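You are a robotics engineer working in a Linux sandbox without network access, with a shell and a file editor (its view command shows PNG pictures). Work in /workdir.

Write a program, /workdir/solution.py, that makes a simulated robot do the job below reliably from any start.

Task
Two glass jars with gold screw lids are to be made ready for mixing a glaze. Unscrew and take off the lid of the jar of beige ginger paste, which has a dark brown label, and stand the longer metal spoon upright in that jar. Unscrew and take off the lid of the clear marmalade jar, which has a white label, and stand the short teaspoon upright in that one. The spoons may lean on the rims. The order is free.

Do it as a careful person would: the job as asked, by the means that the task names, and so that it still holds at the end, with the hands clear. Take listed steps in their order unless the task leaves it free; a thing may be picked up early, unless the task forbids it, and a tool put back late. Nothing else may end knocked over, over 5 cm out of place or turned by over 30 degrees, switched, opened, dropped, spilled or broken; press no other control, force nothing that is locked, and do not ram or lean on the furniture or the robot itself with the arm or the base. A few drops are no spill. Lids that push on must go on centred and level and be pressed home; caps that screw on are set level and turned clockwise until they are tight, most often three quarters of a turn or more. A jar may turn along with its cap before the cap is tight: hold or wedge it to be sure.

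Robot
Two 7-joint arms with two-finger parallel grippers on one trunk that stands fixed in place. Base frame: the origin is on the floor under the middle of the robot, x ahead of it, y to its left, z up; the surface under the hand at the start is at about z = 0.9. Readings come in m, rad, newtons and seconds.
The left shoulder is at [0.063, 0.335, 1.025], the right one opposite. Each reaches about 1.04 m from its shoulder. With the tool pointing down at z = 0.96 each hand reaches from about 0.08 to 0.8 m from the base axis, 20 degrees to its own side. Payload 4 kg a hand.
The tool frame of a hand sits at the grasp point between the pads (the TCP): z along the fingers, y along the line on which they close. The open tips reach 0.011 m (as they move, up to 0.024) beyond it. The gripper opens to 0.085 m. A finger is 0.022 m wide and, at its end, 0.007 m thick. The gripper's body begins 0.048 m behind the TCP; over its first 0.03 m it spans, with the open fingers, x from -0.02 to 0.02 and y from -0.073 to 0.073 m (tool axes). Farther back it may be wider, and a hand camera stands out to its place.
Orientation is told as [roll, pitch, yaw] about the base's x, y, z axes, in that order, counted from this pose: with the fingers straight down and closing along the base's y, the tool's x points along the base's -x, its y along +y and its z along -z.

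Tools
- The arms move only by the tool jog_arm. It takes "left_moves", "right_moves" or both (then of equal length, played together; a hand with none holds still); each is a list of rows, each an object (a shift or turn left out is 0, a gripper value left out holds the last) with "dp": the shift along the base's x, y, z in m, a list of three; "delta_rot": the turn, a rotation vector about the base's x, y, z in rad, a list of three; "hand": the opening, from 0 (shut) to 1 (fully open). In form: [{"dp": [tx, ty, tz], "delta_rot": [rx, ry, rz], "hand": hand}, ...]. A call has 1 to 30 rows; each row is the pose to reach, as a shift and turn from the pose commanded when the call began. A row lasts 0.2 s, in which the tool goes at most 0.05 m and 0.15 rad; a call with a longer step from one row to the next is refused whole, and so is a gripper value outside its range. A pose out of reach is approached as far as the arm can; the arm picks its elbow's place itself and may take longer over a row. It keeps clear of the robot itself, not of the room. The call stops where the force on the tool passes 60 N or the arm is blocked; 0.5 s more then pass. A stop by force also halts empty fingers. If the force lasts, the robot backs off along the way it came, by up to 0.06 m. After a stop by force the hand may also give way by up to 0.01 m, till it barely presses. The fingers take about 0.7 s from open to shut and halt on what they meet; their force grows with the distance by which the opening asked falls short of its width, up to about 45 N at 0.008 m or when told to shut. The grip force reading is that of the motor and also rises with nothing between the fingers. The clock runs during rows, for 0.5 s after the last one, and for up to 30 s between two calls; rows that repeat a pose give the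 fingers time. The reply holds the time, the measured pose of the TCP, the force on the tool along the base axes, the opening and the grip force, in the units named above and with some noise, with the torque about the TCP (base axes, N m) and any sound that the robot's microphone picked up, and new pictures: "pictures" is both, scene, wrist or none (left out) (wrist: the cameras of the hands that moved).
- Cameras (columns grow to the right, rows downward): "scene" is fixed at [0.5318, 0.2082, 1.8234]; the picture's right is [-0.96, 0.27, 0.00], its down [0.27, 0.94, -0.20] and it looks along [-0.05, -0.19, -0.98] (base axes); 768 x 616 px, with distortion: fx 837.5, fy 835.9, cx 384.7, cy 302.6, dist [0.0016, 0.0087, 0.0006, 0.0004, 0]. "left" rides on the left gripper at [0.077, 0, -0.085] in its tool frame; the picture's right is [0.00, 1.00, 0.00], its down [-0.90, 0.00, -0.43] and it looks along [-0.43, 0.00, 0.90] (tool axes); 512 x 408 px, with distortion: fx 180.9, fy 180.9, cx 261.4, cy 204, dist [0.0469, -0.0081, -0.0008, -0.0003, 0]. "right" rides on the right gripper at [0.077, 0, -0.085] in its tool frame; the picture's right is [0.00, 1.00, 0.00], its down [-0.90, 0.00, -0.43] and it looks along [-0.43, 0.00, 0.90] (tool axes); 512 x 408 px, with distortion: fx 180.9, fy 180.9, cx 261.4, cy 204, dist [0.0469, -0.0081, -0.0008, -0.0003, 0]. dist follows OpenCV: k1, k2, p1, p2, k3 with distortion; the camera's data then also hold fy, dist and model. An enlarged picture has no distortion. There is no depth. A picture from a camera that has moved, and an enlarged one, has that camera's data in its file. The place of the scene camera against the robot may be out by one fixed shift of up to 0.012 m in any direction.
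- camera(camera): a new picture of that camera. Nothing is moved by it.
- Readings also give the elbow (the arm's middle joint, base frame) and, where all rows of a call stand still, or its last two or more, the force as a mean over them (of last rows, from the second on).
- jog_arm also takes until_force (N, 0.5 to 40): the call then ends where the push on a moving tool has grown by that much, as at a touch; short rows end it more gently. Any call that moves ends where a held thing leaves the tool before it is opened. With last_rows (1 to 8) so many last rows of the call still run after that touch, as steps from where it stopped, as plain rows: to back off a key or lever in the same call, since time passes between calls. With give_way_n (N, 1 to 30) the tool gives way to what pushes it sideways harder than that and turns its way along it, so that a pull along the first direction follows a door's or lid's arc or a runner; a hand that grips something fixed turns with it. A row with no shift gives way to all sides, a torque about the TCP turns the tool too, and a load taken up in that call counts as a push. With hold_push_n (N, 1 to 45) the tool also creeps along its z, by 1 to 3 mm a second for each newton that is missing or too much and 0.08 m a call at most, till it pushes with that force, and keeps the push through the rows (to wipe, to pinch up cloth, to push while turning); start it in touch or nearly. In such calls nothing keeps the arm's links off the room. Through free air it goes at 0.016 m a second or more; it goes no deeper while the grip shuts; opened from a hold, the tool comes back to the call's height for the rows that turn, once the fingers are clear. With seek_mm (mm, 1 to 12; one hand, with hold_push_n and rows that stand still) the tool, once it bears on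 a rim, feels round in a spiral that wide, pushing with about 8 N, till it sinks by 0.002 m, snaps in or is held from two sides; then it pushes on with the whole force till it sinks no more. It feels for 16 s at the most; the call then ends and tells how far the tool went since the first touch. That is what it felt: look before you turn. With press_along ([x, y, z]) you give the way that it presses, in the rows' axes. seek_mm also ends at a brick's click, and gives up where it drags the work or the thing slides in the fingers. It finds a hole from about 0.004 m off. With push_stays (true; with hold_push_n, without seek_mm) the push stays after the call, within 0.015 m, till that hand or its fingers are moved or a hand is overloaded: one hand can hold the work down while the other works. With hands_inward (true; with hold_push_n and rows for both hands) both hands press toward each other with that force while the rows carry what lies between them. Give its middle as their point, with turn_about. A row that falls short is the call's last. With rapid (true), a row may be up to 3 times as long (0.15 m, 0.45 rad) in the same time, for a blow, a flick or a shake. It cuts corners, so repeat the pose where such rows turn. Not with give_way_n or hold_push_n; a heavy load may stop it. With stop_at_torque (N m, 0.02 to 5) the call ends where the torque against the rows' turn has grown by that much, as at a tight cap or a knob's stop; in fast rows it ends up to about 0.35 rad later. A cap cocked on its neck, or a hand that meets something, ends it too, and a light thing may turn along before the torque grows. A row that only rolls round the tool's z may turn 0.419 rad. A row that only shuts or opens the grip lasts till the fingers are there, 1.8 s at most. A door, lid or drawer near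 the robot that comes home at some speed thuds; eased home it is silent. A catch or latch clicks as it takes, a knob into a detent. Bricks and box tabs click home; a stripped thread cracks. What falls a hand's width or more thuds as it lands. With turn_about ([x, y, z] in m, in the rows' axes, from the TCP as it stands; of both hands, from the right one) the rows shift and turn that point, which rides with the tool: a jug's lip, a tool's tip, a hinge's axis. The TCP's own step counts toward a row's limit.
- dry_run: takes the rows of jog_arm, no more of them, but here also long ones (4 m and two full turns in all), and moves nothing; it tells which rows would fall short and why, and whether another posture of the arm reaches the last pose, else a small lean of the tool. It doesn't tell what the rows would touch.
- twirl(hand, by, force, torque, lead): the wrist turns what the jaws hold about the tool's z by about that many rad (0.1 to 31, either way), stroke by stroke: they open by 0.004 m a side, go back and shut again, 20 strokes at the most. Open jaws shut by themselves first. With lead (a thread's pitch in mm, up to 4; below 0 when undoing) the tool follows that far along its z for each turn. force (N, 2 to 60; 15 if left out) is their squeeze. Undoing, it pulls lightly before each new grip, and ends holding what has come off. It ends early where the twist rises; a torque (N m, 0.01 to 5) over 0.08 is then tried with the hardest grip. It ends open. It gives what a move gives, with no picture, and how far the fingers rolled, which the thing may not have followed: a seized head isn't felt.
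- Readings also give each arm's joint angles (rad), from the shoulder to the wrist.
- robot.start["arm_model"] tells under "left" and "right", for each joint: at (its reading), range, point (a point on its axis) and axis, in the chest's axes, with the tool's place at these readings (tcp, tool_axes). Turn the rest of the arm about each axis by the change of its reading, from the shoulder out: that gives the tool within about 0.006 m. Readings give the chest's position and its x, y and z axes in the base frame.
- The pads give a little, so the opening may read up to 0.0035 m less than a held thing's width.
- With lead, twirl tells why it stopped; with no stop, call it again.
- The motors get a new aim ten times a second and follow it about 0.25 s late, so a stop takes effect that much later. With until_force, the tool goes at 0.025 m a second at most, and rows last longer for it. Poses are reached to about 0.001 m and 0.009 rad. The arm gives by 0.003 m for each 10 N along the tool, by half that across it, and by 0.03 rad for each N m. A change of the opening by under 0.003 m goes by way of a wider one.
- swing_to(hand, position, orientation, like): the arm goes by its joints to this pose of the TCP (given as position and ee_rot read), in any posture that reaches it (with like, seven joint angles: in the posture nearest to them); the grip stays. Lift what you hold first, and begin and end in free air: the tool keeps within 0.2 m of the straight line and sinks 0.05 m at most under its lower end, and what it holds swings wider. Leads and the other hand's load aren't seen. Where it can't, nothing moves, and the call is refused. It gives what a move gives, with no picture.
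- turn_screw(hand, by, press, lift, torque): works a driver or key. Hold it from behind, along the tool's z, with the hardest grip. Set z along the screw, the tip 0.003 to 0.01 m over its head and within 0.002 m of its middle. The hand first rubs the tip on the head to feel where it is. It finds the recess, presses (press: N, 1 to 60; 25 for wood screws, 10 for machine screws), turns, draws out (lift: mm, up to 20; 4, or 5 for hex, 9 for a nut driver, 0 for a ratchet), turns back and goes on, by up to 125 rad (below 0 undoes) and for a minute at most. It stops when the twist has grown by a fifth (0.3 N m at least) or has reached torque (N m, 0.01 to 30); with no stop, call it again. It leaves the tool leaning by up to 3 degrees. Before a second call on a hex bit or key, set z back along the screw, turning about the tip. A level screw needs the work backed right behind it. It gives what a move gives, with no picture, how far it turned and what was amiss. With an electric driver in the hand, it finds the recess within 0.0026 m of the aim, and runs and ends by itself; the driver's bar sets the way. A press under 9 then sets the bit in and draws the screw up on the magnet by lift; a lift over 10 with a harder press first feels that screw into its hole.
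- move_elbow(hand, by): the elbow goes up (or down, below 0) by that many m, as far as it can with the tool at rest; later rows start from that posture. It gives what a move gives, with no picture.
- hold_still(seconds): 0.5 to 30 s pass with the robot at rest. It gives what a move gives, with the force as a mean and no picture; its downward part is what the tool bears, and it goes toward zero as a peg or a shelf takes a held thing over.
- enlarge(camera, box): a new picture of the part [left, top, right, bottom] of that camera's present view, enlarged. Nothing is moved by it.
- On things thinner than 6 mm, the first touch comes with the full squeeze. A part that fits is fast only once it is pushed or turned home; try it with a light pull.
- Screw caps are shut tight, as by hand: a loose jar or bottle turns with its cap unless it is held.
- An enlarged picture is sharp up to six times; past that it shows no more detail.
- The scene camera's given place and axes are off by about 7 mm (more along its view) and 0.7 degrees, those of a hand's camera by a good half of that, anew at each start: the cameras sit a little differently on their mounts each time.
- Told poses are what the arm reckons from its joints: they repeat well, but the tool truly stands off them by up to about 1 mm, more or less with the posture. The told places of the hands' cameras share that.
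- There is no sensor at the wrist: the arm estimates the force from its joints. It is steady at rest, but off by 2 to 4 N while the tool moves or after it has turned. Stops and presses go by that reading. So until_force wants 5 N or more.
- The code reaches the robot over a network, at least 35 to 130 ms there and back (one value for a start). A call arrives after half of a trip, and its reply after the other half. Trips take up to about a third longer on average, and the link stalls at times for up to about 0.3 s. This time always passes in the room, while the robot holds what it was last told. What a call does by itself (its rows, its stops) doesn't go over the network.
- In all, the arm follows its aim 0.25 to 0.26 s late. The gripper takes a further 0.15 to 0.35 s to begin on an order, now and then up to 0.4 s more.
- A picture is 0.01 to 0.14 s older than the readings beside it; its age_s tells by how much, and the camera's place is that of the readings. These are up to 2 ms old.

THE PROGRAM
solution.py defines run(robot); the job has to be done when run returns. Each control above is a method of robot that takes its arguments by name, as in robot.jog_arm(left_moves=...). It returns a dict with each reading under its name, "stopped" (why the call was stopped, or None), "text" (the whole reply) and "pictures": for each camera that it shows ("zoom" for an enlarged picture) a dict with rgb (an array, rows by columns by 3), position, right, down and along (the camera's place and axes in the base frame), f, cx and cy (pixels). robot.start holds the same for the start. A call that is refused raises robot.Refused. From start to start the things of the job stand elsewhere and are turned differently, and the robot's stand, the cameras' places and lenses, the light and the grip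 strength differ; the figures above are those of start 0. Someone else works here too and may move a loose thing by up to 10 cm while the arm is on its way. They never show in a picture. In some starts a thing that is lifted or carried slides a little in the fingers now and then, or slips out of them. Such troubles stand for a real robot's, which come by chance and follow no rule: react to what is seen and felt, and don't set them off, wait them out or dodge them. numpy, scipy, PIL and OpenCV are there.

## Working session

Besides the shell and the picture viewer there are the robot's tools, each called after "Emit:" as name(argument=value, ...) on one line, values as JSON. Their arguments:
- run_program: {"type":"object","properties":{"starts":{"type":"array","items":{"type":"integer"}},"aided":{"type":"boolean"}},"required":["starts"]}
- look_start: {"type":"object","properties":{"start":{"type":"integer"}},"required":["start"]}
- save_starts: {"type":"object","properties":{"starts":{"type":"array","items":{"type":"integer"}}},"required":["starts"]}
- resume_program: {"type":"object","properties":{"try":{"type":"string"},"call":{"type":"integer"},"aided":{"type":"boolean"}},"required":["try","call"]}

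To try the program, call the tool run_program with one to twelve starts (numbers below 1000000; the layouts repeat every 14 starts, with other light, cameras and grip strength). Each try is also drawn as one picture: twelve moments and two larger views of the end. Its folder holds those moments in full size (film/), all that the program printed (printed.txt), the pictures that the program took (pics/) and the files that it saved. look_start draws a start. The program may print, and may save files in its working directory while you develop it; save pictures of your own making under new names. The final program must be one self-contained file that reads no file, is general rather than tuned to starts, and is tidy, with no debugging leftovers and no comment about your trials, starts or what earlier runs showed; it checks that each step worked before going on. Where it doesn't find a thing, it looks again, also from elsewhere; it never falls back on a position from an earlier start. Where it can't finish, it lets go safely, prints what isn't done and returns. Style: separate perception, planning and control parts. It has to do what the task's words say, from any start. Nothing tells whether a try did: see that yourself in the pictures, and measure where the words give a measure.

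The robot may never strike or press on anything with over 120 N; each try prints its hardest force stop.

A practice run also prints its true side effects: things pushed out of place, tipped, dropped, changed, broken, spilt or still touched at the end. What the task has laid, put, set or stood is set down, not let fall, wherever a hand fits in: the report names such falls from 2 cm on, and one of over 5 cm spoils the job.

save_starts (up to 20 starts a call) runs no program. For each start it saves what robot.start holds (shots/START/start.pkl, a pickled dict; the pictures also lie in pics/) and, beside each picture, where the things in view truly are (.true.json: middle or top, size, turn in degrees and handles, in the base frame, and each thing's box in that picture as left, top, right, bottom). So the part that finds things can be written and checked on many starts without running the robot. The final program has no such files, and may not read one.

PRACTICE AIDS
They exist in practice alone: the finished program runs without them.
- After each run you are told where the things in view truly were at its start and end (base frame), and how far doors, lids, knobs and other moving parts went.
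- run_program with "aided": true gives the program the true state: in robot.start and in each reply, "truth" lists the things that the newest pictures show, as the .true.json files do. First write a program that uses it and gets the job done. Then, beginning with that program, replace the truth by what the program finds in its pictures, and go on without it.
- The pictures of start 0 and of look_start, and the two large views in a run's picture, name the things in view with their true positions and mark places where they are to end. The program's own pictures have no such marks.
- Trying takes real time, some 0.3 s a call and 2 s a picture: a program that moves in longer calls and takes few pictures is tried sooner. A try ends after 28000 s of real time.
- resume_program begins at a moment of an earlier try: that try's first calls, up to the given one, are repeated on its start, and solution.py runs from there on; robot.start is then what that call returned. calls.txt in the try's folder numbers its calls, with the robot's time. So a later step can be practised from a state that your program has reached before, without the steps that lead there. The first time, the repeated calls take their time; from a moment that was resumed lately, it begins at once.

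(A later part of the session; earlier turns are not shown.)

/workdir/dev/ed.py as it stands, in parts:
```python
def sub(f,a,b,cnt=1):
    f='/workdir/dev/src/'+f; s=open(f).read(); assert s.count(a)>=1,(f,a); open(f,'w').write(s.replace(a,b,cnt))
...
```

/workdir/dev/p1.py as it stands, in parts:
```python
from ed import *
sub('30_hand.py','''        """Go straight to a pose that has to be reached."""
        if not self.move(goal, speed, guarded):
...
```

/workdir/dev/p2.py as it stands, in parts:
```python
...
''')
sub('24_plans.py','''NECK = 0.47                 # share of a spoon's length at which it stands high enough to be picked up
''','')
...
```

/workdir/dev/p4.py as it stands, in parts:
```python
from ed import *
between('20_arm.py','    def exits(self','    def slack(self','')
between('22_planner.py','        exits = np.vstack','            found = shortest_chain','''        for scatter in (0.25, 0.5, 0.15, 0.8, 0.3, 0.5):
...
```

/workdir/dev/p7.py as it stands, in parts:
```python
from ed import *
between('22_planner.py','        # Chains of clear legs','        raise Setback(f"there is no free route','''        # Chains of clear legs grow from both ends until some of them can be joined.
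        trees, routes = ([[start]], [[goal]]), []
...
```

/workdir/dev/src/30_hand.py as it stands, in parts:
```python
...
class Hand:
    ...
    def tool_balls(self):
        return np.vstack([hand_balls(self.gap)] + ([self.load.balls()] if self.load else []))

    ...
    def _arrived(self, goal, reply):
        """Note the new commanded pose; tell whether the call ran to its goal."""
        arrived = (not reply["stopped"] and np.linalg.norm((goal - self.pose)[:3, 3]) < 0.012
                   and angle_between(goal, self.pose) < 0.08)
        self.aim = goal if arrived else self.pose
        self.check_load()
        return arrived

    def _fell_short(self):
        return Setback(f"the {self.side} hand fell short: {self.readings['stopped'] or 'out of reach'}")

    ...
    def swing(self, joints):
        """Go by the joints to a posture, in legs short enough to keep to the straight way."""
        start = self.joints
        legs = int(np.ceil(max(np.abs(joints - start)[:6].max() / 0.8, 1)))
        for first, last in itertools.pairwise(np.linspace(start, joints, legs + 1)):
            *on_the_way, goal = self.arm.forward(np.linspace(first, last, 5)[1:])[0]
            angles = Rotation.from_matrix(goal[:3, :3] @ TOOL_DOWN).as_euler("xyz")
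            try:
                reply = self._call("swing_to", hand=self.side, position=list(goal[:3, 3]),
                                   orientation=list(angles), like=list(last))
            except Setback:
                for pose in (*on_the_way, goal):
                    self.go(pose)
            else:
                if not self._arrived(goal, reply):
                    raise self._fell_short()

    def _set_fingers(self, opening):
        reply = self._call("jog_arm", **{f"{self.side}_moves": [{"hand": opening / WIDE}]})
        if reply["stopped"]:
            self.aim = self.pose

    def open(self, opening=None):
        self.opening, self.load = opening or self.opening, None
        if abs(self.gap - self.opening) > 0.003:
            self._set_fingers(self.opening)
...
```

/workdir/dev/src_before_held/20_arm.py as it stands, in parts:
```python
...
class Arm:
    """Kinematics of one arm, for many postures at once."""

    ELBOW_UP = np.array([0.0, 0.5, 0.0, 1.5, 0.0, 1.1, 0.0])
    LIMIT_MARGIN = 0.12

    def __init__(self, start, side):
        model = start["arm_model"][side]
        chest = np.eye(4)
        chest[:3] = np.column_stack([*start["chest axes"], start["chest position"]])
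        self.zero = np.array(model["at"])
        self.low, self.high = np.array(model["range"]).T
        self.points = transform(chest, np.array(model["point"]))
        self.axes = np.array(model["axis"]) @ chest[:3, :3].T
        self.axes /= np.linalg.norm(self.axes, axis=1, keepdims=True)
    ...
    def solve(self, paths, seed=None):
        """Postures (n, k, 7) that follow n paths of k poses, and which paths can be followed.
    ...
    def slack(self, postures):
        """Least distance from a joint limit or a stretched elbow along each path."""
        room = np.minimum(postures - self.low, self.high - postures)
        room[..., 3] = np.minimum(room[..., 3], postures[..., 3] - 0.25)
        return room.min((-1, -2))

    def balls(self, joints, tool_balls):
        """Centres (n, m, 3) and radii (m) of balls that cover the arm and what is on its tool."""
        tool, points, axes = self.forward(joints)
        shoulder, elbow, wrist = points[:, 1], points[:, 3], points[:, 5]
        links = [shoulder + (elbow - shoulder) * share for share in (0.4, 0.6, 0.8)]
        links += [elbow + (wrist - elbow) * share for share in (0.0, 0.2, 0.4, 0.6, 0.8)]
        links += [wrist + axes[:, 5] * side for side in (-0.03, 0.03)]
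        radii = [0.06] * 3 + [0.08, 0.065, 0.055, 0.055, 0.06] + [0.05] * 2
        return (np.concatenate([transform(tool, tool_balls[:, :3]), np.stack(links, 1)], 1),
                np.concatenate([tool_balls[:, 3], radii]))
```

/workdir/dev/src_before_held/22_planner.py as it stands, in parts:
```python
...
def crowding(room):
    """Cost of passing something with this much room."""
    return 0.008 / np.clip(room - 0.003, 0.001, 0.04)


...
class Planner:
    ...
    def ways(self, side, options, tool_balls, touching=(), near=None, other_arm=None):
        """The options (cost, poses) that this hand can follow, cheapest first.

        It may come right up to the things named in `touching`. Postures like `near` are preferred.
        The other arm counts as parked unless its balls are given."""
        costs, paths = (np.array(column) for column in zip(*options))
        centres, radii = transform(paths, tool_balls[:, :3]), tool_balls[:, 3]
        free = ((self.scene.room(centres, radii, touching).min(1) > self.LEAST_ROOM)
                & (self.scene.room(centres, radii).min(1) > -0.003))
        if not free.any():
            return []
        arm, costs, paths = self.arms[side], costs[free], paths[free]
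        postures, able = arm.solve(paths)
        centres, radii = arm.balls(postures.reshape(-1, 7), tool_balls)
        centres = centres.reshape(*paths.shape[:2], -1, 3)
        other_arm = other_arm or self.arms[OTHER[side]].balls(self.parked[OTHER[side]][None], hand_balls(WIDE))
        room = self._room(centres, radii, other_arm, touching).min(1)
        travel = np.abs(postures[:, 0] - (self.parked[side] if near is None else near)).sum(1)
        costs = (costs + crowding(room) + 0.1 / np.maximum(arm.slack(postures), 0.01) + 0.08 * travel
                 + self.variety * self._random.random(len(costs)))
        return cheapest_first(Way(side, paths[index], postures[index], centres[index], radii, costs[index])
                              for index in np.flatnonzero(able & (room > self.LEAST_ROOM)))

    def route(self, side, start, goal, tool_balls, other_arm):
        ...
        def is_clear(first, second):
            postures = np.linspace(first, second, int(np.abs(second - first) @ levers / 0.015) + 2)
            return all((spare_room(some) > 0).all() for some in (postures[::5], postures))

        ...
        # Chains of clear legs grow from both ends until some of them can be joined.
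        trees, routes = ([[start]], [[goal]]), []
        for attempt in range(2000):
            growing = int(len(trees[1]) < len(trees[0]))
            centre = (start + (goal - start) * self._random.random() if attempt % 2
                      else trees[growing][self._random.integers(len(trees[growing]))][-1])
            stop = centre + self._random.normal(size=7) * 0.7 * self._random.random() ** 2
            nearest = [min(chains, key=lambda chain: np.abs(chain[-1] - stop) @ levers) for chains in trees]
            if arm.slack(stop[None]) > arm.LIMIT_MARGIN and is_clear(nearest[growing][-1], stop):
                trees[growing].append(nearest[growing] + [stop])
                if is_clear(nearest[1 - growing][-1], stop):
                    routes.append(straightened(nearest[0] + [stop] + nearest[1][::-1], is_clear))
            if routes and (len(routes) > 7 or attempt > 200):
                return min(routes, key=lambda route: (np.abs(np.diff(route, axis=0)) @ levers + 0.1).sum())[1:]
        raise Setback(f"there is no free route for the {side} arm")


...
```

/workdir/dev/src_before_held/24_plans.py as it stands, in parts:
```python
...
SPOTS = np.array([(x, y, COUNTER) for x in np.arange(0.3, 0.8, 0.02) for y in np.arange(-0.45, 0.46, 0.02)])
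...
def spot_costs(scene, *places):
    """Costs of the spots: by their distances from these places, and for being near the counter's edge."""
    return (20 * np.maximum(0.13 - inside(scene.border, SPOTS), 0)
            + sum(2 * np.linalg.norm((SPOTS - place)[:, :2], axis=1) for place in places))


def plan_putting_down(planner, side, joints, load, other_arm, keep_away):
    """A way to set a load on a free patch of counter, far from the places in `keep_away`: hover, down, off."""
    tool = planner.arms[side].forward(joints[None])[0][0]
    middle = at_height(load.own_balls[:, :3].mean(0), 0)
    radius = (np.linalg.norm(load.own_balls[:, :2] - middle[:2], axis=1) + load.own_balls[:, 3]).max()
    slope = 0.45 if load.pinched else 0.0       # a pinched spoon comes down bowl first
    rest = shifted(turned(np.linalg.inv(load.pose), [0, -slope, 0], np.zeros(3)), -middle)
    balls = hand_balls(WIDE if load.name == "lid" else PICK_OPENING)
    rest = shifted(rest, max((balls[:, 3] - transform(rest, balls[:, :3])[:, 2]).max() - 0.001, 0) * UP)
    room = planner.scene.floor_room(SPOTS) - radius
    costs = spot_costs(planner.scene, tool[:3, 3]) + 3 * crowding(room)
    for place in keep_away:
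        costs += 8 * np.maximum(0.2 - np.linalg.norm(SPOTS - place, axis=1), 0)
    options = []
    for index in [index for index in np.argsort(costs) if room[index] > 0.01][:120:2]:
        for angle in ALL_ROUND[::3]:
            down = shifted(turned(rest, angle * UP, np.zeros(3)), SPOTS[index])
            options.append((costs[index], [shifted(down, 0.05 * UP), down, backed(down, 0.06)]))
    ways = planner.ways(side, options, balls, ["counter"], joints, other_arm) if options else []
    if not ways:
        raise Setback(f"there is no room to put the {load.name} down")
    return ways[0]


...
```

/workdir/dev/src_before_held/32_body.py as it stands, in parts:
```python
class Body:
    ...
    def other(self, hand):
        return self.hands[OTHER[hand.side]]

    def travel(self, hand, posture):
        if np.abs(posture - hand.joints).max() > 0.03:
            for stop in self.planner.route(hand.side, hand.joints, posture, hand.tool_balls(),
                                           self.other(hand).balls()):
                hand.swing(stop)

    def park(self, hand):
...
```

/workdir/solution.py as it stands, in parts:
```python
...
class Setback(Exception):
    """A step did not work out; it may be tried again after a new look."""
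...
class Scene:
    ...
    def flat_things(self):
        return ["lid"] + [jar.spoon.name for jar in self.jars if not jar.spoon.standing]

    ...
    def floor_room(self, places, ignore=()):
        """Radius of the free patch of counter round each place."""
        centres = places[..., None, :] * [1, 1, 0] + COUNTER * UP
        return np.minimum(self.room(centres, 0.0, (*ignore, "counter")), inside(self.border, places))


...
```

```bash
cd /workdir/dev; cp -r src src_before_swing; python3 - <<'E'
from ed import *
sub('20_arm.py','''    LIMIT_MARGIN = 0.12
''','''    LIMIT_MARGIN = 0.12
    LEAN_BACK = 0.55        # of the upper arm; a swing to beyond it may end in another posture
''')
sub('20_arm.py','''    def balls(self, joints, tool_balls):''','''    def can_swing_to(self, postures):
        return postures[..., 1] > -self.LEAN_BACK

    def balls(self, joints, tool_balls):''')
sub('22_planner.py','''        postures, able = arm.solve(paths)
''','''        postures, able = arm.solve(paths)
        able &= arm.can_swing_to(postures[:, 0])
''')
sub('22_planner.py','''            if arm.slack(stop[None]) > arm.LIMIT_MARGIN and is_clear(nearest[growing][-1], stop):''',
'''            allowed = arm.slack(stop[None]) > arm.LIMIT_MARGIN and arm.can_swing_to(stop)
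            if allowed and is_clear(nearest[growing][-1], stop):''')
sub('30_hand.py','''        """Go by the joints to a posture, in legs short enough to keep to the straight way."""
''','''        """Go by the joints to a posture, in legs short enough to keep to the straight way.

        Tell whether the arm kept to it; it goes no further after a leg that ends in another posture."""
''')
sub('30_hand.py','''                if not self._arrived(goal, reply):
                    raise self._fell_short()
''','''                if not self._arrived(goal, reply):
                    raise self._fell_short()
            if self.distance_from(last) > 0.015:
                return False
        return True

    def distance_from(self, joints):
        """The farthest that a part of the arm is from where it would be in this posture."""
        now, there = self.arm.balls(np.array([self.joints, joints]), self.tool_balls())[0]
        return np.linalg.norm(now - there, axis=1).max()
''')
sub('32_body.py','''        if np.abs(posture - hand.joints).max() > 0.03:
            for stop in self.planner.route(hand.side, hand.joints, posture, hand.tool_balls(),
                                           self.other(hand).balls()):
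                hand.swing(stop)
''','''        """Swing to a posture by a free route, which is planned anew wherever the arm strays from it."""
        if np.abs(posture - hand.joints).max() < 0.03:
            return
        for _ in range(5):
            route = self.planner.route(hand.side, hand.joints, posture, hand.tool_balls(), self.other(hand).balls())
            if all(hand.swing(stop) for stop in route):
                return
        if hand.distance_from(posture) > 0.06:
            raise Setback(f"the {hand.side} arm does not take the posture asked for")
''')
sub('24_plans.py','''    costs = spot_costs(planner.scene, tool[:3, 3]) + 3 * crowding(room)
''','''    from_tall_things = planner.scene.floor_room(SPOTS, planner.scene.flat_things())
    costs = spot_costs(planner.scene, tool[:3, 3]) + 3 * crowding(room) + 5 * np.maximum(0.14 - from_tall_things, 0)
''')
E
./build.sh; awk 'length>120' ../solution.py; tail -12 t_plan.py | cut -c1-220
(timeout 330 python3 t_plan.py 1 5 6 7 8 9 10 > p1.txt 2>&1 &) ; timeout 330 python3 t_plan.py 11 12 13 14 16 17 18 > p2.txt 2>&1; sleep 5; cut -c1-230 p1.txt p2.txt
```

```text
1858 ../solution.py
            of,tk=plan_hand_over(pl,g,pick.postures[-1],ld,sp,style,stand); S=of.poses[0]@ld.pose
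            line+=f'offer {of.poses[0,:3,3].round(2)} {desc(of,0)} {desc(tk,2)} r{rt(pl,g,pick.postures[-1],of.postures[0],B,P[k])}{rt(pl,k,P[k],tk.postures[0],hand_balls(.05),of.postures[0],B)}'
            ld=Load(sp.name,np.linalg.inv(tk.poses[2])@S,sp.balls(),.45); B=np.vstack([hand_balls(.004),ld.balls()])
            line+=f'{rt(pl,g,of.postures[1],P[g],hand_balls(.03),tk.postures[2],B)}'
            sd,wa=plan_standing(pl,k,jar,np.linalg.inv(ld.pose),plan_watches(pl,g,jar))
            line+=f' in {desc(sd,2)} w {desc(wa,0)} r{rt(pl,k,tk.postures[2],sd.postures[0],B,P[g])}{rt(pl,g,P[g],wa.postures[0],W,sd.postures[0],B)}'; sp.standing=True
            line+=f'{rt(pl,k,sd.postures[-1],P[k],hand_balls(.03),wa.postures[0])}'
        except Setback as e: line+=f' !!! {e}'
        print(line,f'{time.time()-t:.0f}s',flush=True)
if __name__=='__main__':
  for s in [int(a) for a in sys.argv[1:]] or FILES:
    D,pl,J=setup(s); print(s,'cupboard',pl.scene.cupboard); play(pl,J)
1 cupboard [0.668 1.398]
  marm tw r[dir -150 tilt 15 cam^ c1.5] s90 ho l[dir 75 tilt 68 cam^ c1.6] r1112 lid[0.5  0.25] 4s
       pick l[dir -180 tilt 0 cam^ c0.3] r1 np 2 offer [0.56 0.02 1.02] l[dir 90 tilt 70 camv c1.5] r[dir -137 tilt 28 cam^ c0.6] r211 in r[dir -165 tilt 20 cam^ c0.5] w l[dir 75 tilt 65 cam^ c1.7] r211 10s
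  ging FETCH [ 0.56 -0.03] r[dir -120 tilt 32 cam^ c1.5] r2 tw r[dir -180 tilt 0 cam^ c1.6] s90 ho l[dir 90 tilt 76 cam^ c1.5] r1112 lid[0.46 0.05] back r[dir -135 tilt 22 cam^ c1.7] 12s
       pick l[dir -180 tilt 0 cam^ c0.7] r1 np 2 offer [0.62 0.14 1.02] l[dir 120 tilt 40 camv c1.9] r[dir -130 tilt 74 cam^ c0.9] r211 in r[dir -120 tilt 65 cam^ c0.9] w l[dir 135 tilt 65 cam^ c1.5] r211 10s
5 cupboard [0.618 1.397]
  marm tw r[dir -135 tilt 15 cam^ c1.5] s90 ho l[dir 90 tilt 68 cam^ c1.9] r1113 lid[0.52 0.15] 5s
       pick l[dir -180 tilt 0 cam^ c0.4] r1 np 2 offer [0.42 0.06 1.02] l[dir 90 tilt 70 camv c2.2] r[dir -137 tilt 28 cam^ c0.7] r211 in r[dir -150 tilt 20 cam^ c0.5] w l[dir 90 tilt 65 cam^ c1.9] r211 10s
  ging tw r[dir -150 tilt 30 cam^ c2.2] s60 ho l[dir 75 tilt 68 cam^ c1.2] r1212 lid[0.44 0.23] 5s
       pick l[dir -180 tilt 0 cam^ c0.5] r2 np 2 offer [0.68 0.14 1.01] l[dir 90 tilt 70 camv c2.0] r[dir -154 tilt 40 cam^ c0.6] r222 in r[dir -165 tilt 35 cam^ c0.6] w l[dir 90 tilt 65 cam^ c1.5] r211 9s
6 cupboard [0.633 1.398]
  marm tw r[dir -165 tilt 15 cam^ c1.6] s90 ho l[dir 60 tilt 68 cam^ c1.7] r1112 lid[ 0.48 -0.05] 3s
       pick r[dir -180 tilt 0 cam^ c0.3] r1 np 2 offer [0.41 0.09 1.02] r[dir -150 tilt 40 camv c2.0] l[dir 72 tilt 58 cam^ c1.1] r111 in l[dir 120 tilt 35 cam^ c0.5] w r[dir -120 tilt 50 cam^ c2.1] r311 8s
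   X right [ 1.1  1.   0.   1.2  1.3  1.4 -2.3] [-0.1 -0.3  0.   1.5 -0.   1.5  0.1] 
    scene [ 33.  -9.  -4.  17.  13.  22.  14.  26.  26.  42.  47.  53.  58.  81. 111.] 
    other [ 23.  14. -21. -29. -22. -63. -39. -10.  43.  99. 155. 208. 235. 250. 262.] 
    trunk [48. 48. 47. 47. 47. 46. 46. 45. 45. 44. 44. 43. 43. 43. 43.]
  ging tw l[dir 120 tilt 30 cam^ c2.6] s60 ho r[dir 150 tilt 76 cam^ c2.3] r31X2 lid[0.78 0.15] 9s
       pick l[dir -180 tilt 0 cam^ c0.3] r1 np 2 offer [0.5  0.26 1.02] l[dir 90 tilt 40 camv c1.7] r[dir -147 tilt 66 camv c1.1] r111 in r[dir -180 tilt 50 camv c0.8] w l[dir 90 tilt 65 cam^ c1.7] r221 5s
7 cupboard [0.682 1.398]
  marm tw r[dir -180 tilt 0 cam^ c1.3] s90 ho l[dir 105 tilt 84 cam^ c2.2] r2232 lid[0.48 0.03] 4s
       pick l[dir -180 tilt 0 cam^ c0.5] r1 np 2 offer [0.55 0.22 1.02] l[dir 120 tilt 70 camv c2.2] r[dir -124 tilt 40 cam^ c0.7] r221 in r[dir 180 tilt 35 cam^ c0.7] w l[dir 75 tilt 65 cam^ c1.5] r111 9s
  ging tw r[dir -135 tilt 30 cam^ c3.5] s40 ho l[dir 105 tilt 68 cam^ c1.5] r1212 lid[0.56 0.15] 3s
       pick l[dir -153 tilt 15 camv c0.9] r1 np 2 offer [0.71 0.12 1.07] l[dir 120 tilt 85 camv c2.0] r[dir -134 tilt 53 cam^ c0.6] r321 in r[dir -150 tilt 50 cam^ c0.6] w l[dir 105 tilt 65 cam^ c1.4] r212 9s
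8 cupboard [0.656 1.4  ]
  marm tw r[dir -165 tilt 15 cam^ c1.6] s90 ho l[dir 60 tilt 68 cam^ c1.6] r1112 lid[ 0.48 -0.01] 3s
       pick l[dir 105 tilt 15 cam^ c0.8] r3 np 2 offer [0.68 0.18 1.02] l[dir 90 tilt 55 camv c2.5] r[dir -137 tilt 28 cam^ c1.2] r112 in r[dir -165 tilt 20 cam^ c0.5] w l[dir 75 tilt 65 cam^ c1.7] r111 5s
  ging tw r[dir -150 tilt 45 cam^ c2.8] s60 ho l[dir 90 tilt 68 cam^ c1.5] r1214 lid[0.74 0.17] 2s
       pick l[dir -180 tilt 0 cam^ c0.3] r1 np 2 offer [0.58 0.14 1.02] l[dir 90 tilt 40 camv c1.6] r[dir -147 tilt 66 cam^ c1.0] r111 in r[dir -150 tilt 50 cam^ c0.7] w l[dir 105 tilt 65 cam^ c1.4] r211 7s
9 cupboard [0.633 1.396]
  marm tw r[dir 180 tilt 15 cam^ c1.6] s90 ho l[dir 45 tilt 68 cam^ c2.4] r2122 lid[0.5  0.09] 3s
       pick l[dir -180 tilt 0 cam^ c0.3] r1 np 2 offer [0.42 0.24 1.02] l[dir 120 tilt 40 camv c2.2] r[dir -85 tilt 53 cam^ c0.7] r111 in r[dir -165 tilt 20 cam^ c0.5] w l[dir 75 tilt 65 cam^ c1.7] r211 9s
  ging tw r[dir -135 tilt 45 cam^ c2.9] s60 ho l[dir 105 tilt 68 cam^ c1.7] r1114 lid[0.62 0.15] 3s
       pick l[dir -179 tilt 30 camv c1.7] r1 np 2 offer [0.61 0.02 1.07] l[dir 120 tilt 100 camv c2.9] r[dir -134 tilt 53 cam^ c0.7] r411 in r[dir -165 tilt 50 cam^ c0.6] w l[dir 90 tilt 65 cam^ c1.5] r211 7s
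10 cupboard [0.683 1.398]
  marm tw r[dir -150 tilt 15 cam^ c1.5] s90 ho l[dir 75 tilt 68 cam^ c1.6] r1112 lid[0.52 0.03] 3s
       pick l[dir -176 tilt 15 cam^ c0.9] r1 np 2 offer [ 0.58 -0.04  1.02] l[dir 90 tilt 55 camv c1.8] r[dir -154 tilt 40 cam^ c0.9] r221 in r[dir 180 tilt 35 cam^ c0.7] w l[dir 75 tilt 65 cam^ c1.5] r211 8s
  ging FETCH [0.5  0.19] l[dir 158 tilt 32 cam^ c0.6] r1 tw l[dir -180 tilt 0 cam^ c1.3] s90 ho r[dir -150 tilt 76 cam^ c1.7] r2122 lid[0.54 0.31] back l[dir 158 tilt 32 cam^ c0.6] 14s
       pick l[dir -180 tilt 0 cam^ c0.6] r2 np 2 offer [0.68 0.24 1.02] l[dir 120 tilt 40 camv c1.4] r[dir -130 tilt 74 cam^ c1.0] r121 in r[dir -150 tilt 65 cam^ c0.8] w l[dir 120 tilt 65 cam^ c1.5] r213 7s
11 cupboard [0.682 1.399]
  marm tw r[dir -180 tilt 0 cam^ c2.1] s60 ho l[dir 150 tilt 84 cam^ c2.6] r3132 lid[0.48 0.15] 4s
       pick l[dir -180 tilt 0 cam^ c0.4] r1 np 2 offer [0.48 0.02 1.02] l[dir 90 tilt 70 camv c2.0] r[dir -154 tilt 40 cam^ c0.8] r211 in r[dir -165 tilt 35 cam^ c0.8] w l[dir 90 tilt 65 cam^ c1.6] r212 9s
  ging tw l[dir 120 tilt 15 cam^ c2.1] s60 ho r[dir 150 tilt 76 cam^ c1.5] r312(3s)3 lid[0.68 0.19] 7s
       pick l[dir -180 tilt 0 cam^ c0.3] r1 np 2 offer [0.56 0.3  1.02] l[dir 120 tilt 40 camv c1.6] r[dir -117 tilt 66 cam^ c0.9] r111 in r[dir -150 tilt 50 cam^ c0.5] w l[dir 105 tilt 65 cam^ c1.5] r211 11s
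12 cupboard [0.636 1.397]
  marm tw l[dir -180 tilt 0 cam^ c1.6] s90 ho r[dir 150 tilt 76 cam^ c2.0] r2222 lid[0.44 0.13] 6s
       pick r[dir -180 tilt 0 cam^ c0.3] r1 np 2 offer [ 0.44 -0.12  1.08] r[dir -120 tilt 40 camv c2.3] l[dir 102 tilt 58 cam^ c0.9] r111 in l[dir 150 tilt 35 cam^ c0.5] w r[dir -90 tilt 50 cam^ c1.9] r211 11s
  ging tw r[dir -150 tilt 30 cam^ c3.1] s40 ho l[dir 90 tilt 68 cam^ c1.4] r1113 lid[0.62 0.23] 3s
       pick l[dir -180 tilt 0 cam^ c0.8] r1 np 2 offer [0.47 0.25 1.08] l[dir 150 tilt 40 cam^ c2.3] r[dir -87 tilt 66 cam^ c0.8] r111 in r[dir -150 tilt 50 cam^ c0.9] w l[dir 105 tilt 65 cam^ c1.5] r211 9s
13 cupboard [0.684 1.396]
  marm tw r[dir -165 tilt 15 cam^ c1.7] s90 ho l[dir 60 tilt 68 cam^ c1.7] r1112 lid[0.48 0.07] 3s
       pick l[dir -180 tilt 0 cam^ c0.6] r1 np 2 offer [ 0.48 -0.06  1.02] l[dir 90 tilt 70 camv c1.9] r[dir -137 tilt 28 cam^ c0.7] r211 in r[dir -165 tilt 20 cam^ c0.5] w l[dir 75 tilt 65 cam^ c1.7] r211 7s
  ging tw r[dir -165 tilt 30 cam^ c2.4] s60 ho l[dir 90 tilt 84 cam^ c1.9] r1112 lid[0.68 0.17] 2s
       pick l[dir -180 tilt 0 cam^ c0.4] r1 np 2 offer [0.52 0.24 1.02] l[dir 120 tilt 40 camv c1.9] r[dir -117 tilt 66 cam^ c0.9] r111 in r[dir -150 tilt 50 cam^ c0.6] w l[dir 105 tilt 65 cam^ c1.4] r211 7s
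14 cupboard [0.629 1.396]
  marm tw r[dir -150 tilt 15 cam^ c1.9] s60 ho l[dir 60 tilt 68 cam^ c1.7] r1112 lid[0.44 0.13] 3s
       pick l[dir -180 tilt 0 cam^ c0.5] r1 np 2 offer [0.46 0.04 1.02] l[dir 90 tilt 70 camv c1.8] r[dir -154 tilt 40 camv c0.8] r211 in r[dir -180 tilt 35 camv c0.7] w l[dir 75 tilt 65 cam^ c1.5] r211 8s
  ging tw r[dir -150 tilt 15 cam^ c2.8] s40 ho l[dir 75 tilt 76 cam^ c1.4] r1212 lid[0.6  0.11] 3s
       pick l[dir -180 tilt 0 cam^ c0.1] r1 np 2 offer [0.52 0.28 1.02] l[dir 120 tilt 40 camv c1.8] r[dir -102 tilt 58 cam^ c0.8] r121 in r[dir -165 tilt 35 cam^ c0.6] w l[dir 90 tilt 65 cam^ c1.5] r212 8s
16 cupboard [0.683 1.396]
  marm tw r[dir -120 tilt 15 cam^ c1.6] s90 ho l[dir 105 tilt 68 cam^ c1.7] r1112 lid[ 0.48 -0.01] 3s
       pick r[dir -180 tilt 0 cam^ c0.4] r1 np 2 offer [ 0.52 -0.11  1.02] r[dir -120 tilt 10 camv c1.9] l[dir 95 tilt 82 cam^ c1.0] r111 in l[dir 135 tilt 35 cam^ c0.6] w r[dir -120 tilt 65 cam^ c2.0] r311 8s
  ging FETCH [ 0.58 -0.09] r[dir -120 tilt 32 cam^ c1.7] r2 tw r[dir -180 tilt 0 cam^ c1.6] s90 ho l[dir 90 tilt 76 cam^ c1.5] r1112 lid[0.5  0.11] back r[dir -128 tilt 22 cam^ c1.7] 7s
       pick l[dir -180 tilt 0 cam^ c0.3] r1 np 2 offer [0.66 0.1  1.02] l[dir 120 tilt 40 camv c2.2] r[dir -130 tilt 74 cam^ c0.9] r111 in r[dir -120 tilt 65 cam^ c0.8] w l[dir 135 tilt 65 cam^ c1.5] r211 7s
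17 cupboard [0.631 1.398]
  marm tw r[dir -180 tilt 0 cam^ c1.3] s90 ho l[dir 60 tilt 84 cam^ c2.0] r1112 lid[ 0.44 -0.05] 3s
       pick l[dir -180 tilt 0 cam^ c0.5] r2 np 2 offer [0.58 0.   1.02] l[dir 90 tilt 70 camv c1.9] r[dir -137 tilt 28 cam^ c0.7] r221 in r[dir 180 tilt 20 cam^ c0.6] w l[dir 60 tilt 65 cam^ c1.7] r111 9s
  ging FETCH [ 0.56 -0.07] r[dir -98 tilt 32 cam^ c2.2] r3 tw r[dir -135 tilt 15 cam^ c3.0] s40 ho l[dir 75 tilt 68 cam^ c1.1] r1212 lid[0.48 0.09] back r[dir -105 tilt 32 cam^ c2.2] 8s
       pick l[dir 171 tilt 12 cam^ c1.8] r2 np 2 offer [0.7  0.14 1.02] l[dir 108 tilt 41 camv c1.6] r[dir -160 tilt 74 cam^ c0.9] r122 in r[dir -165 tilt 65 cam^ c0.9] w l[dir 120 tilt 65 cam^ c2.1] r213 8s
18 cupboard [0.583 1.397]
  marm FETCH [ 0.38 -0.17] l[dir 142 tilt 22 cam^ c0.6] r1 tw r[dir -135 tilt 15 cam^ c1.8] s90 ho l[dir 90 tilt 68 cam^ c2.3] r1112 lid[0.4  0.03] back l[dir 128 tilt 22 cam^ c0.5] 11s
       pick l[dir -180 tilt 0 cam^ c0.4] r1 np 2 offer [ 0.48 -0.06  1.02] l[dir 90 tilt 70 camv c1.7] r[dir -137 tilt 28 cam^ c0.7] r211 in r[dir -165 tilt 20 cam^ c0.5] w l[dir 75 tilt 65 cam^ c1.7] r211 11s
  ging FETCH [ 0.52 -0.11] r[dir -112 tilt 32 cam^ c1.4] r3 tw r[dir -135 tilt 15 cam^ c2.7] s40 ho l[dir 75 tilt 68 cam^ c1.1] r1112 lid[0.58 0.07] back r[dir -105 tilt 32 cam^ c1.4] 8s
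       pick l[dir -180 tilt 0 cam^ c0.3] r1 np 2 offer [0.49 0.21 1.02] l[dir 150 tilt 40 camv c2.2] r[dir -100 tilt 74 cam^ c0.7] r111 in r[dir -120 tilt 65 cam^ c0.7] w l[dir 135 tilt 65 cam^ c1.6] r311 8s
```

```bash
cd /workdir; cp solution.py dev/final_039.py; python3 -m py_compile solution.py && tail -4 solution.py
```

```text
def run(robot):
    undone = Job(robot).do()
    print("not done: " + "; ".join(undone) if undone else "both jars are ready")
```

Emit:
run_program(starts=[49,50,51,52,53,54,55,61])

```text
start 49: the program ran to its end; ended at 593 s after 339 calls; force stops 0; side effects: none; picture: runs/039_start49/film.png
truly, at the start (base frame, m): ginger paste jar middle [0.658, -0.061, 0.962], turned 60.0 degrees; spoon middle [0.717, 0.102, 0.909], turned -154.0 degrees; ginger jar top [0.658, -0.061, 0.905], turned 60.0 degrees; orange marmalade jar middle [0.459, -0.174, 0.951], turned 72.0 degrees; teaspoon middle [0.539, 0.22, 0.907], turned -169.0 degrees; jam jar top [0.459, -0.174, 0.904], turned 72.0 degrees; lid middle [0.459, -0.174, 0.999], turned 72.0 degrees; batter tub lid middle [0.523, -0.385, 1.105], turned -90.0 degrees; yellow citrus reamer middle [0.624, -0.187, 1.03], turned -90.0 degrees; batter tub middle [0.523, -0.385, 1.003], turned -90.0 degrees; gold jar lid middle [0.658, -0.061, 1.022], turned 60.0 degrees; juicer cup middle [0.616, -0.187, 0.961], turned -90.0 degrees; hand soap pump middle [0.775, -0.036, 1.091], slid to -0.0 (shut 0.0, open 0.012); hand soap bottle middle [0.783, -0.04, 0.986], turned -65.0 degrees
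truly, at the end (base frame, m): ginger paste jar middle [0.659, -0.065, 0.962], turned 61.0 degrees; spoon middle [0.662, -0.086, 0.998], turned 93.0 degrees; orange marmalade jar middle [0.459, -0.174, 0.951], turned 72.0 degrees; teaspoon middle [0.449, -0.186, 0.973], turned 23.0 degrees; batter tub lid middle [0.523, -0.385, 1.105], turned -90.0 degrees; batter tub middle [0.523, -0.385, 1.003], turned -90.0 degrees; yellow citrus reamer middle [0.624, -0.187, 1.03], turned -90.0 degrees; spare tub lid middle [0.677, -0.559, 1.107], turned -90.0 degrees; juicer cup middle [0.616, -0.187, 0.961], turned -90.0 degrees; gold jar lid middle [0.54, 0.13, 0.906], turned -174.0 degrees
truly, parts that move: hand soap pump slides from 0 (shut) to 12 (open) mm: -0 at the start, -0 to -0 on the way, -0 at the end; front lid clip turns from 0 (shut) to 110 (open) degrees: 0 at the start, 0 to 0 on the way, 0 at the end; left lid clip turns from 0 (shut) to 110 (open) degrees: 0 at the start, 0 to 0 on the way, 0 at the end; back lid clip turns from 0 (shut) to 110 (open) degrees: 0 at the start, 0 to 0 on the way, 0 at the end; right lid clip turns from 0 (shut) to 110 (open) degrees: 0 at the start, 0 to 0 on the way, 0 at the end
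the marmalade jar is open
the teaspoon stands in the marmalade jar
the ginger paste jar is open
the long spoon stands in the ginger paste jar
both jars are ready

start 50: the program ran to its end; ended at 1616 s after 1003 calls; force stops 0; side effects: teaspoon on the floor; picture: runs/039_start50/film.png
truly, at the start (base frame, m): ginger paste jar middle [0.661, -0.023, 0.962], turned -16.0 degrees; spoon middle [0.56, 0.195, 0.909], turned -86.0 degrees; ginger jar top [0.661, -0.023, 0.905], turned -16.0 degrees; orange marmalade jar middle [0.381, -0.188, 0.951], turned 106.0 degrees; teaspoon middle [0.681, 0.144, 0.907], turned -75.0 degrees; jam jar top [0.381, -0.188, 0.904], turned 106.0 degrees; lid middle [0.381, -0.188, 0.999], turned 106.0 degrees; batter tub lid middle [0.523, -0.385, 1.105], turned -90.0 degrees; batter tub middle [0.523, -0.385, 1.003], turned -90.0 degrees; yellow citrus reamer middle [0.624, -0.187, 1.03], turned -90.0 degrees; juicer cup middle [0.616, -0.186, 0.961], turned -90.0 degrees; gold jar lid middle [0.661, -0.023, 1.022], turned -16.0 degrees
truly, at the end (base frame, m): ginger paste jar middle [0.661, -0.024, 0.962], turned -13.0 degrees; spoon middle [0.665, -0.041, 0.996], turned 107.0 degrees; ginger jar top [0.661, -0.024, 0.905], turned -13.0 degrees; orange marmalade jar middle [0.38, -0.188, 0.951], turned 105.0 degrees; jam jar top [0.38, -0.188, 0.904], turned 105.0 degrees; batter tub lid middle [0.523, -0.385, 1.105], turned -90.0 degrees; batter tub middle [0.523, -0.385, 1.003], turned -90.0 degrees; yellow citrus reamer middle [0.624, -0.187, 1.03], turned -90.0 degrees; gold jar lid middle [0.481, 0.188, 0.906], turned 109.0 degrees; spare tub lid middle [0.677, -0.559, 1.107],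 turned -90.0 degrees; juicer cup middle [0.616, -0.186, 0.961], turned -90.0 degrees
truly, parts that move: hand soap pump slides from 0 (shut) to 12 (open) mm: -0 at the start, -0 to -0 on the way, -0 at the end; front lid clip turns from 0 (shut) to 110 (open) degrees: 0 at the start, 0 to 0 on the way, 0 at the end; left lid clip turns from 0 (shut) to 110 (open) degrees: 0 at the start, 0 to 0 on the way, 0 at the end; right lid clip turns from 0 (shut) to 110 (open) degrees: 0 at the start, 0 to 0 on the way, 0 at the end; right wall cupboard door turns from 0 (shut) to 108 (open) degrees: 0 at the start, 0 to 0 on the way, 0 at the end
the marmalade jar is open
setback: the teaspoon slipped out of the left hand
setback: there is no room to hand the teaspoon over
setback: the right hand did not get hold of the teaspoon (gap 0.0092)
the ginger paste jar is open
the long spoon stands in the ginger paste jar
setback: the teaspoon slipped out of the right hand
setback: the right hand did not get hold of the teaspoon (gap 0.0089)
setback: the teaspoon slipped out of the left hand
setback: the teaspoon slipped out of the left hand
the teaspoon stands in the marmalade jar
both jars are ready

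start 51: the program ran to its end; ended at 670 s after 416 calls; force stops 0; side effects: none; picture: runs/039_start51/film.png
truly, at the start (base frame, m): ginger paste jar middle [0.624, -0.104, 0.962], turned 114.0 degrees; spoon middle [0.412, 0.002, 0.909], turned -179.0 degrees; ginger jar top [0.624, -0.104, 0.905], turned 114.0 degrees; orange marmalade jar middle [0.419, -0.099, 0.951], turned 69.0 degrees; teaspoon middle [0.329, 0.137, 0.907], turned -64.0 degrees; lid middle [0.419, -0.099, 0.999], turned 69.0 degrees; yellow citrus reamer middle [0.574, -0.237, 1.03], turned -90.0 degrees; batter tub lid middle [0.473, -0.435, 1.105], turned -90.0 degrees; gold jar lid middle [0.624, -0.104, 1.022], turned 114.0 degrees; juicer cup middle [0.566, -0.237, 0.961], turned -90.0 degrees; batter tub middle [0.473, -0.435, 1.003], turned -90.0 degrees; hand soap pump middle [0.725, -0.086, 1.091], slid to -0.0 (shut 0.0, open 0.012); hand soap bottle middle [0.733, -0.09, 0.986], turned -65.0 degrees; steel milk jug middle [0.669, -0.286, 0.947], turned -150.0 degrees
truly, at the end (base frame, m): ginger paste jar middle [0.623, -0.105, 0.962], turned 113.0 degrees; spoon middle [0.625, -0.125, 0.998], turned 89.0 degrees; ginger jar top [0.623, -0.105, 0.905], turned 113.0 degrees; orange marmalade jar middle [0.419, -0.099, 0.951], turned 69.0 degrees; teaspoon middle [0.425, -0.113, 0.973], turned 130.0 degrees; batter tub lid middle [0.473, -0.435, 1.105], turned -90.0 degrees; batter tub middle [0.473, -0.435, 1.003], turned -90.0 degrees; yellow citrus reamer middle [0.574, -0.237, 1.03], turned -90.0 degrees; juicer cup middle [0.566, -0.237, 0.961], turned -90.0 degrees; lid middle [0.459, 0.152, 0.907], turned -20.0 degrees; spare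 tub lid middle [0.627, -0.609, 1.107], turned -90.0 degrees
truly, parts that move: hand soap pump slides from 0 (shut) to 12 (open) mm: -0 at the start, -0 to -0 on the way, -0 at the end; front lid clip turns from 0 (shut) to 110 (open) degrees: 0 at the start, 0 to 0 on the way, 0 at the end; left lid clip turns from 0 (shut) to 110 (open) degrees: 0 at the start, 0 to 0 on the way, 0 at the end; right wall cupboard door turns from 0 (shut) to 108 (open) degrees: 0 at the start, 0 to 0 on the way, 0 at the end
the marmalade jar is open
the teaspoon stands in the marmalade jar
the ginger paste jar is open
setback: there is no room to get at the long spoon
the long spoon stands in the ginger paste jar
both jars are ready

start 52: the program ran to its end; ended at 782 s after 456 calls; force stops 0; side effects: none; picture: runs/039_start52/film.png
truly, at the start (base frame, m): ginger paste jar middle [0.809, 0.107, 0.962], turned -152.0 degrees; spoon middle [0.665, 0.225, 0.909], turned 78.0 degrees; ginger jar top [0.809, 0.107, 0.905], turned -152.0 degrees; orange marmalade jar middle [0.421, -0.122, 0.951], turned -1.0 degrees; teaspoon middle [0.583, -0.048, 0.907], turned 4.0 degrees; jam jar top [0.421, -0.122, 0.904], turned -1.0 degrees; lid middle [0.421, -0.122, 0.999], turned -1.0 degrees; yellow citrus reamer middle [0.624, -0.187, 1.03], turned -90.0 degrees; batter tub lid middle [0.523, -0.385, 1.105], turned -90.0 degrees; juicer cup middle [0.616, -0.186, 0.961], turned -90.0 degrees; batter tub middle [0.523, -0.385, 1.003], turned -90.0 degrees; hand soap pump middle [0.775, -0.036, 1.091], slid to -0.0 (shut 0.0, open 0.012); steel milk jug middle [0.719, -0.236, 0.947], turned -150.0 degrees; hand soap bottle middle [0.783, -0.04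, 0.986], turned -65.0 degrees; front lid clip middle [0.838, -0.116, 1.1], turned to 0.0 degrees (shut 0.0, open 110.0)
truly, at the end (base frame, m): ginger paste jar middle [0.792, 0.109, 0.962], turned -151.0 degrees; spoon middle [0.792, 0.091, 0.997], turned 97.0 degrees; ginger jar top [0.792, 0.109, 0.905], turned -151.0 degrees; orange marmalade jar middle [0.421, -0.122, 0.951], turned -1.0 degrees; teaspoon middle [0.435, -0.115, 0.973], turned -174.0 degrees; batter tub lid middle [0.523, -0.385, 1.105], turned -90.0 degrees; batter tub middle [0.523, -0.385, 1.003], turned -90.0 degrees; gold jar lid middle [0.519, 0.311, 0.906], turned 72.0 degrees; yellow citrus reamer middle [0.624, -0.187, 1.03], turned -90.0 degrees; spare tub lid middle [0.677, -0.559, 1.107], turned -90.0 degrees; juicer cup middle [0.616, -0.186, 0.961], turned -90.0 degrees
truly, parts that move: hand soap pump slides from 0 (shut) to 12 (open) mm: -0 at the start, -0 to -0 on the way, -0 at the end; front lid clip turns from 0 (shut) to 110 (open) degrees: 0 at the start, 0 to 0 on the way, 0 at the end; left lid clip turns from 0 (shut) to 110 (open) degrees: 0 at the start, 0 to 0 on the way, 0 at the end; back lid clip turns from 0 (shut) to 110 (open) degrees: 0 at the start, 0 to 0 on the way, 0 at the end
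the marmalade jar is open
the teaspoon stands in the marmalade jar
the ginger paste jar is open
setback: the long spoon is not to be seen where it lay
the long spoon stands in the ginger paste jar
both jars are ready

start 53: the program ran to its end; ended at 697 s after 421 calls; force stops 0; side effects: none; picture: runs/039_start53/film.png
truly, at the start (base frame, m): ginger paste jar middle [0.627, 0.02, 0.962], turned 114.0 degrees; spoon middle [0.555, 0.286, 0.909], turned 112.0 degrees; ginger jar top [0.627, 0.02, 0.905], turned 114.0 degrees; orange marmalade jar middle [0.478, -0.148, 0.951], turned -20.0 degrees; teaspoon middle [0.429, 0.218, 0.907], turned 48.0 degrees; jam jar top [0.478, -0.148, 0.904], turned -20.0 degrees; lid middle [0.478, -0.148, 0.999], turned -20.0 degrees; batter tub lid middle [0.523, -0.335, 1.105], turned -90.0 degrees; yellow citrus reamer middle [0.624, -0.137, 1.03], turned -90.0 degrees; batter tub middle [0.523, -0.335, 1.003], turned -90.0 degrees; juicer cup middle [0.616, -0.137, 0.961], turned -90.0 degrees; gold jar lid middle [0.627, 0.02, 1.022], turned 114.0 degrees; steel milk jug middle [0.719, -0.186, 0.947], turned -150.0 degrees; hand soap pump middle [0.775, 0.014, 1.091], slid to -0.0 (shut 0.0, open 0.012); spare tub lid middle [0.677, -0.509, 1.107], turned -90.0 degrees; front lid clip middle [0.838, -0.066, 1.1], turned to 0.0 degrees (shut 0.0, open 110.0)
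truly, at the end (base frame, m): ginger paste jar middle [0.627, 0.02, 0.962], turned 114.0 degrees; spoon middle [0.622, 0.001, 0.998], turned 54.0 degrees; ginger jar top [0.627, 0.02, 0.905], turned 114.0 degrees; orange marmalade jar middle [0.478, -0.148, 0.951], turned -20.0 degrees; teaspoon middle [0.483, -0.164, 0.973], turned 135.0 degrees; jam jar top [0.478, -0.148, 0.904], turned -20.0 degrees; batter tub lid middle [0.523, -0.335, 1.105], turned -90.0 degrees; batter tub middle [0.523, -0.335, 1.003], turned -90.0 degrees; spare tub lid middle [0.677, -0.509, 1.107], turned -90.0 degrees; lid middle [0.48, 0.15, 0.907], turned -97.0 degrees; yellow citrus reamer middle [0.624, -0.137, 1.03], turned -90.0 degrees; spare tub middle [0.677, -0.512, 1.004], turned -90.0 degrees; juicer cup middle [0.616, -0.137, 0.961], turned -90.0 degrees
truly, parts that move: hand soap pump slides from 0 (shut) to 12 (open) mm: -0 at the start, -0 to -0 on the way, -0 at the end; front lid clip turns from 0 (shut) to 110 (open) degrees: 0 at the start, 0 to 0 on the way, 0 at the end; left lid clip turns from 0 (shut) to 110 (open) degrees: 0 at the start, 0 to 0 on the way, 0 at the end; right lid clip turns from 0 (shut) to 110 (open) degrees: 0 at the start, 0 to 0 on the way, 0 at the end
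the marmalade jar is open
setback: the teaspoon has been moved
the teaspoon stands in the marmalade jar
the ginger paste jar is open
the long spoon stands in the ginger paste jar
both jars are ready

start 54: the program ran to its end; ended at 591 s after 351 calls; force stops 0; side effects: none; picture: runs/039_start54/film.png
truly, at the start (base frame, m): ginger paste jar middle [0.653, 0.048, 0.962], turned 39.0 degrees; spoon middle [0.431, 0.231, 0.909], turned 156.0 degrees; ginger jar top [0.653, 0.048, 0.905], turned 39.0 degrees; orange marmalade jar middle [0.535, -0.02, 0.951], turned -61.0 degrees; teaspoon middle [0.321, -0.031, 0.907], turned 97.0 degrees; jam jar top [0.535, -0.02, 0.904], turned -61.0 degrees; lid middle [0.535, -0.02, 0.999], turned -61.0 degrees; yellow citrus reamer middle [0.574, -0.237, 1.03], turned -90.0 degrees; juicer cup middle [0.566, -0.237, 0.961], turned -90.0 degrees; batter tub lid middle [0.473, -0.435, 1.105], turned -90.0 degrees; gold jar lid middle [0.653, 0.048, 1.022], turned 39.0 degrees; hand soap pump middle [0.725, -0.086, 1.091], slid to -0.0 (shut 0.0, open 0.012); batter tub middle [0.473, -0.435, 1.003], turned -90.0 degrees; hand soap bottle middle [0.733, -0.09, 0.986], turned -65.0 degrees; front lid clip middle [0.788, -0.166, 1.1], turned to 0.0 degrees (shut 0.0, open 110.0); steel milk jug middle [0.669, -0.286, 0.947], turned -150.0 degrees
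truly, at the end (base frame, m): ginger paste jar middle [0.652, 0.046, 0.962], turned 39.0 degrees; spoon middle [0.659, 0.031, 0.996], turned 125.0 degrees; ginger jar top [0.652, 0.046, 0.905], turned 39.0 degrees; orange marmalade jar middle [0.536, -0.02, 0.951], turned -61.0 degrees; teaspoon middle [0.549, -0.012, 0.973], turned -164.0 degrees; jam jar top [0.536, -0.02, 0.904], turned -61.0 degrees; batter tub lid middle [0.473, -0.435, 1.105], turned -90.0 degrees; batter tub middle [0.473, -0.435, 1.003], turned -90.0 degrees; yellow citrus reamer middle [0.574, -0.237, 1.03], turned -90.0 degrees; juicer cup middle [0.566, -0.237, 0.961], turned -90.0 degrees; spare tub lid middle [0.627, -0.609, 1.107], turned -90.0 degrees; lid middle [0.441, 0.134, 0.907], turned -63.0 degrees; gold jar lid middle [0.599, 0.208, 0.906], turned 119.0 degrees
truly, parts that move: hand soap pump slides from 0 (shut) to 12 (open) mm: -0 at the start, -0 to -0 on the way, -0 at the end; front lid clip turns from 0 (shut) to 110 (open) degrees: 0 at the start, 0 to 0 on the way, 0 at the end; left lid clip turns from 0 (shut) to 110 (open) degrees: 0 at the start, 0 to 0 on the way, 0 at the end; back lid clip turns from 0 (shut) to 110 (open) degrees: 0 at the start, 0 to 0 on the way, 0 at the end
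the marmalade jar is open
the teaspoon stands in the marmalade jar
the ginger paste jar is open
the long spoon stands in the ginger paste jar
both jars are ready

start 55: the program ran to its end; ended at 530 s after 308 calls; force stops 0; side effects: none; picture: runs/039_start55/film.png
truly, at the start (base frame, m): ginger paste jar middle [0.669, -0.018, 0.962], turned -154.0 degrees; spoon middle [0.507, 0.151, 0.909], turned -22.0 degrees; ginger jar top [0.669, -0.018, 0.905], turned -154.0 degrees; orange marmalade jar middle [0.396, -0.213, 0.951], turned -82.0 degrees; teaspoon middle [0.45, 0.007, 0.907], turned -52.0 degrees; jam jar top [0.396, -0.213, 0.904], turned -82.0 degrees; lid middle [0.396, -0.213, 0.999], turned -82.0 degrees; batter tub lid middle [0.523, -0.385, 1.105], turned -90.0 degrees; batter tub middle [0.523, -0.385, 1.003], turned -90.0 degrees; yellow citrus reamer middle [0.624, -0.187, 1.03], turned -90.0 degrees; gold jar lid middle [0.669, -0.018, 1.022], turned -154.0 degrees; juicer cup middle [0.616, -0.187, 0.961], turned -90.0 degrees
truly, at the end (base frame, m): ginger paste jar middle [0.668, -0.021, 0.962], turned -154.0 degrees; spoon middle [0.667, -0.041, 0.998], turned 80.0 degrees; ginger jar top [0.668, -0.021, 0.905], turned -154.0 degrees; orange marmalade jar middle [0.396, -0.213, 0.951], turned -81.0 degrees; teaspoon middle [0.398, -0.23, 0.973], turned 129.0 degrees; batter tub lid middle [0.523, -0.385, 1.105], turned -90.0 degrees; batter tub middle [0.523, -0.385, 1.003], turned -90.0 degrees; yellow citrus reamer middle [0.624, -0.187, 1.03], turned -90.0 degrees; spare tub lid middle [0.677, -0.559, 1.107], turned -90.0 degrees; juicer cup middle [0.616, -0.187, 0.961], turned -90.0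 degrees
truly, parts that move: hand soap pump slides from 0 (shut) to 12 (open) mm: -0 at the start, -0 to -0 on the way, -0 at the end; front lid clip turns from 0 (shut) to 110 (open) degrees: 0 at the start, 0 to 0 on the way, 0 at the end; left lid clip turns from 0 (shut) to 110 (open) degrees: 0 at the start, 0 to 0 on the way, 0 at the end
the marmalade jar is open
the teaspoon stands in the marmalade jar
the ginger paste jar is open
the long spoon stands in the ginger paste jar
both jars are ready

start 61: the program ran to its end; ended at 505 s after 291 calls; force stops 0; side effects: none; picture: runs/039_start61/film.png
truly, at the start (base frame, m): ginger paste jar middle [0.542, -0.012, 0.962], turned -166.0 degrees; spoon middle [0.587, 0.201, 0.909], turned 112.0 degrees; ginger jar top [0.542, -0.012, 0.905], turned -166.0 degrees; orange marmalade jar middle [0.4, -0.106, 0.951], turned 48.0 degrees; teaspoon middle [0.454, 0.204, 0.907], turned 56.0 degrees; jam jar top [0.4, -0.106, 0.904], turned 48.0 degrees; lid middle [0.4, -0.106, 0.999], turned 48.0 degrees; gold jar lid middle [0.542, -0.012, 1.022], turned -166.0 degrees; yellow citrus reamer middle [0.574, -0.187, 1.03], turned -90.0 degrees; batter tub lid middle [0.473, -0.385, 1.105], turned -90.0 degrees; juicer cup middle [0.566, -0.186, 0.961], turned -90.0 degrees; batter tub middle [0.473, -0.385, 1.003], turned -90.0 degrees; steel milk jug middle [0.669, -0.236, 0.947], turned -150.0 degrees; hand soap bottle middle [0.733, -0.04, 0.986], turned -65.0 degrees
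truly, at the end (base frame, m): ginger paste jar middle [0.542, -0.013, 0.962], turned -167.0 degrees; spoon middle [0.546, -0.033, 0.997], turned 100.0 degrees; ginger jar top [0.542, -0.013, 0.905], turned -167.0 degrees; orange marmalade jar middle [0.4, -0.106, 0.951], turned 48.0 degrees; teaspoon middle [0.409, -0.119, 0.973], turned 147.0 degrees; jam jar top [0.4, -0.106, 0.904], turned 48.0 degrees; batter tub lid middle [0.473, -0.385, 1.105], turned -90.0 degrees; batter tub middle [0.473, -0.385, 1.003], turned -90.0 degrees; yellow citrus reamer middle [0.574, -0.187, 1.03], turned -90.0 degrees; spare tub lid middle [0.627, -0.559, 1.107], turned -90.0 degrees; gold jar lid middle [0.441, 0.19, 0.906], turned -77.0 degrees; juicer cup middle [0.566, -0.186, 0.961], turned -90.0 degrees; spare tub middle [0.627, -0.562, 1.004], turned -90.0 degrees; lid middle [0.419, 0.068, 0.907], turned -87.0 degrees
truly, parts that move: hand soap pump slides from 0 (shut) to 12 (open) mm: -0 at the start, -0 to -0 on the way, -0 at the end; front lid clip turns from 0 (shut) to 110 (open) degrees: 0 at the start, 0 to 0 on the way, 0 at the end; right wall cupboard door turns from 0 (shut) to 108 (open) degrees: 0 at the start, 0 to 0 on the way, 0 at the end; left lid clip turns from 0 (shut) to 110 (open) degrees: 0 at the start, 0 to 0 on the way, 0 at the end
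the marmalade jar is open
the teaspoon stands in the marmalade jar
the ginger paste jar is open
the long spoon stands in the ginger paste jar
both jars are ready
```

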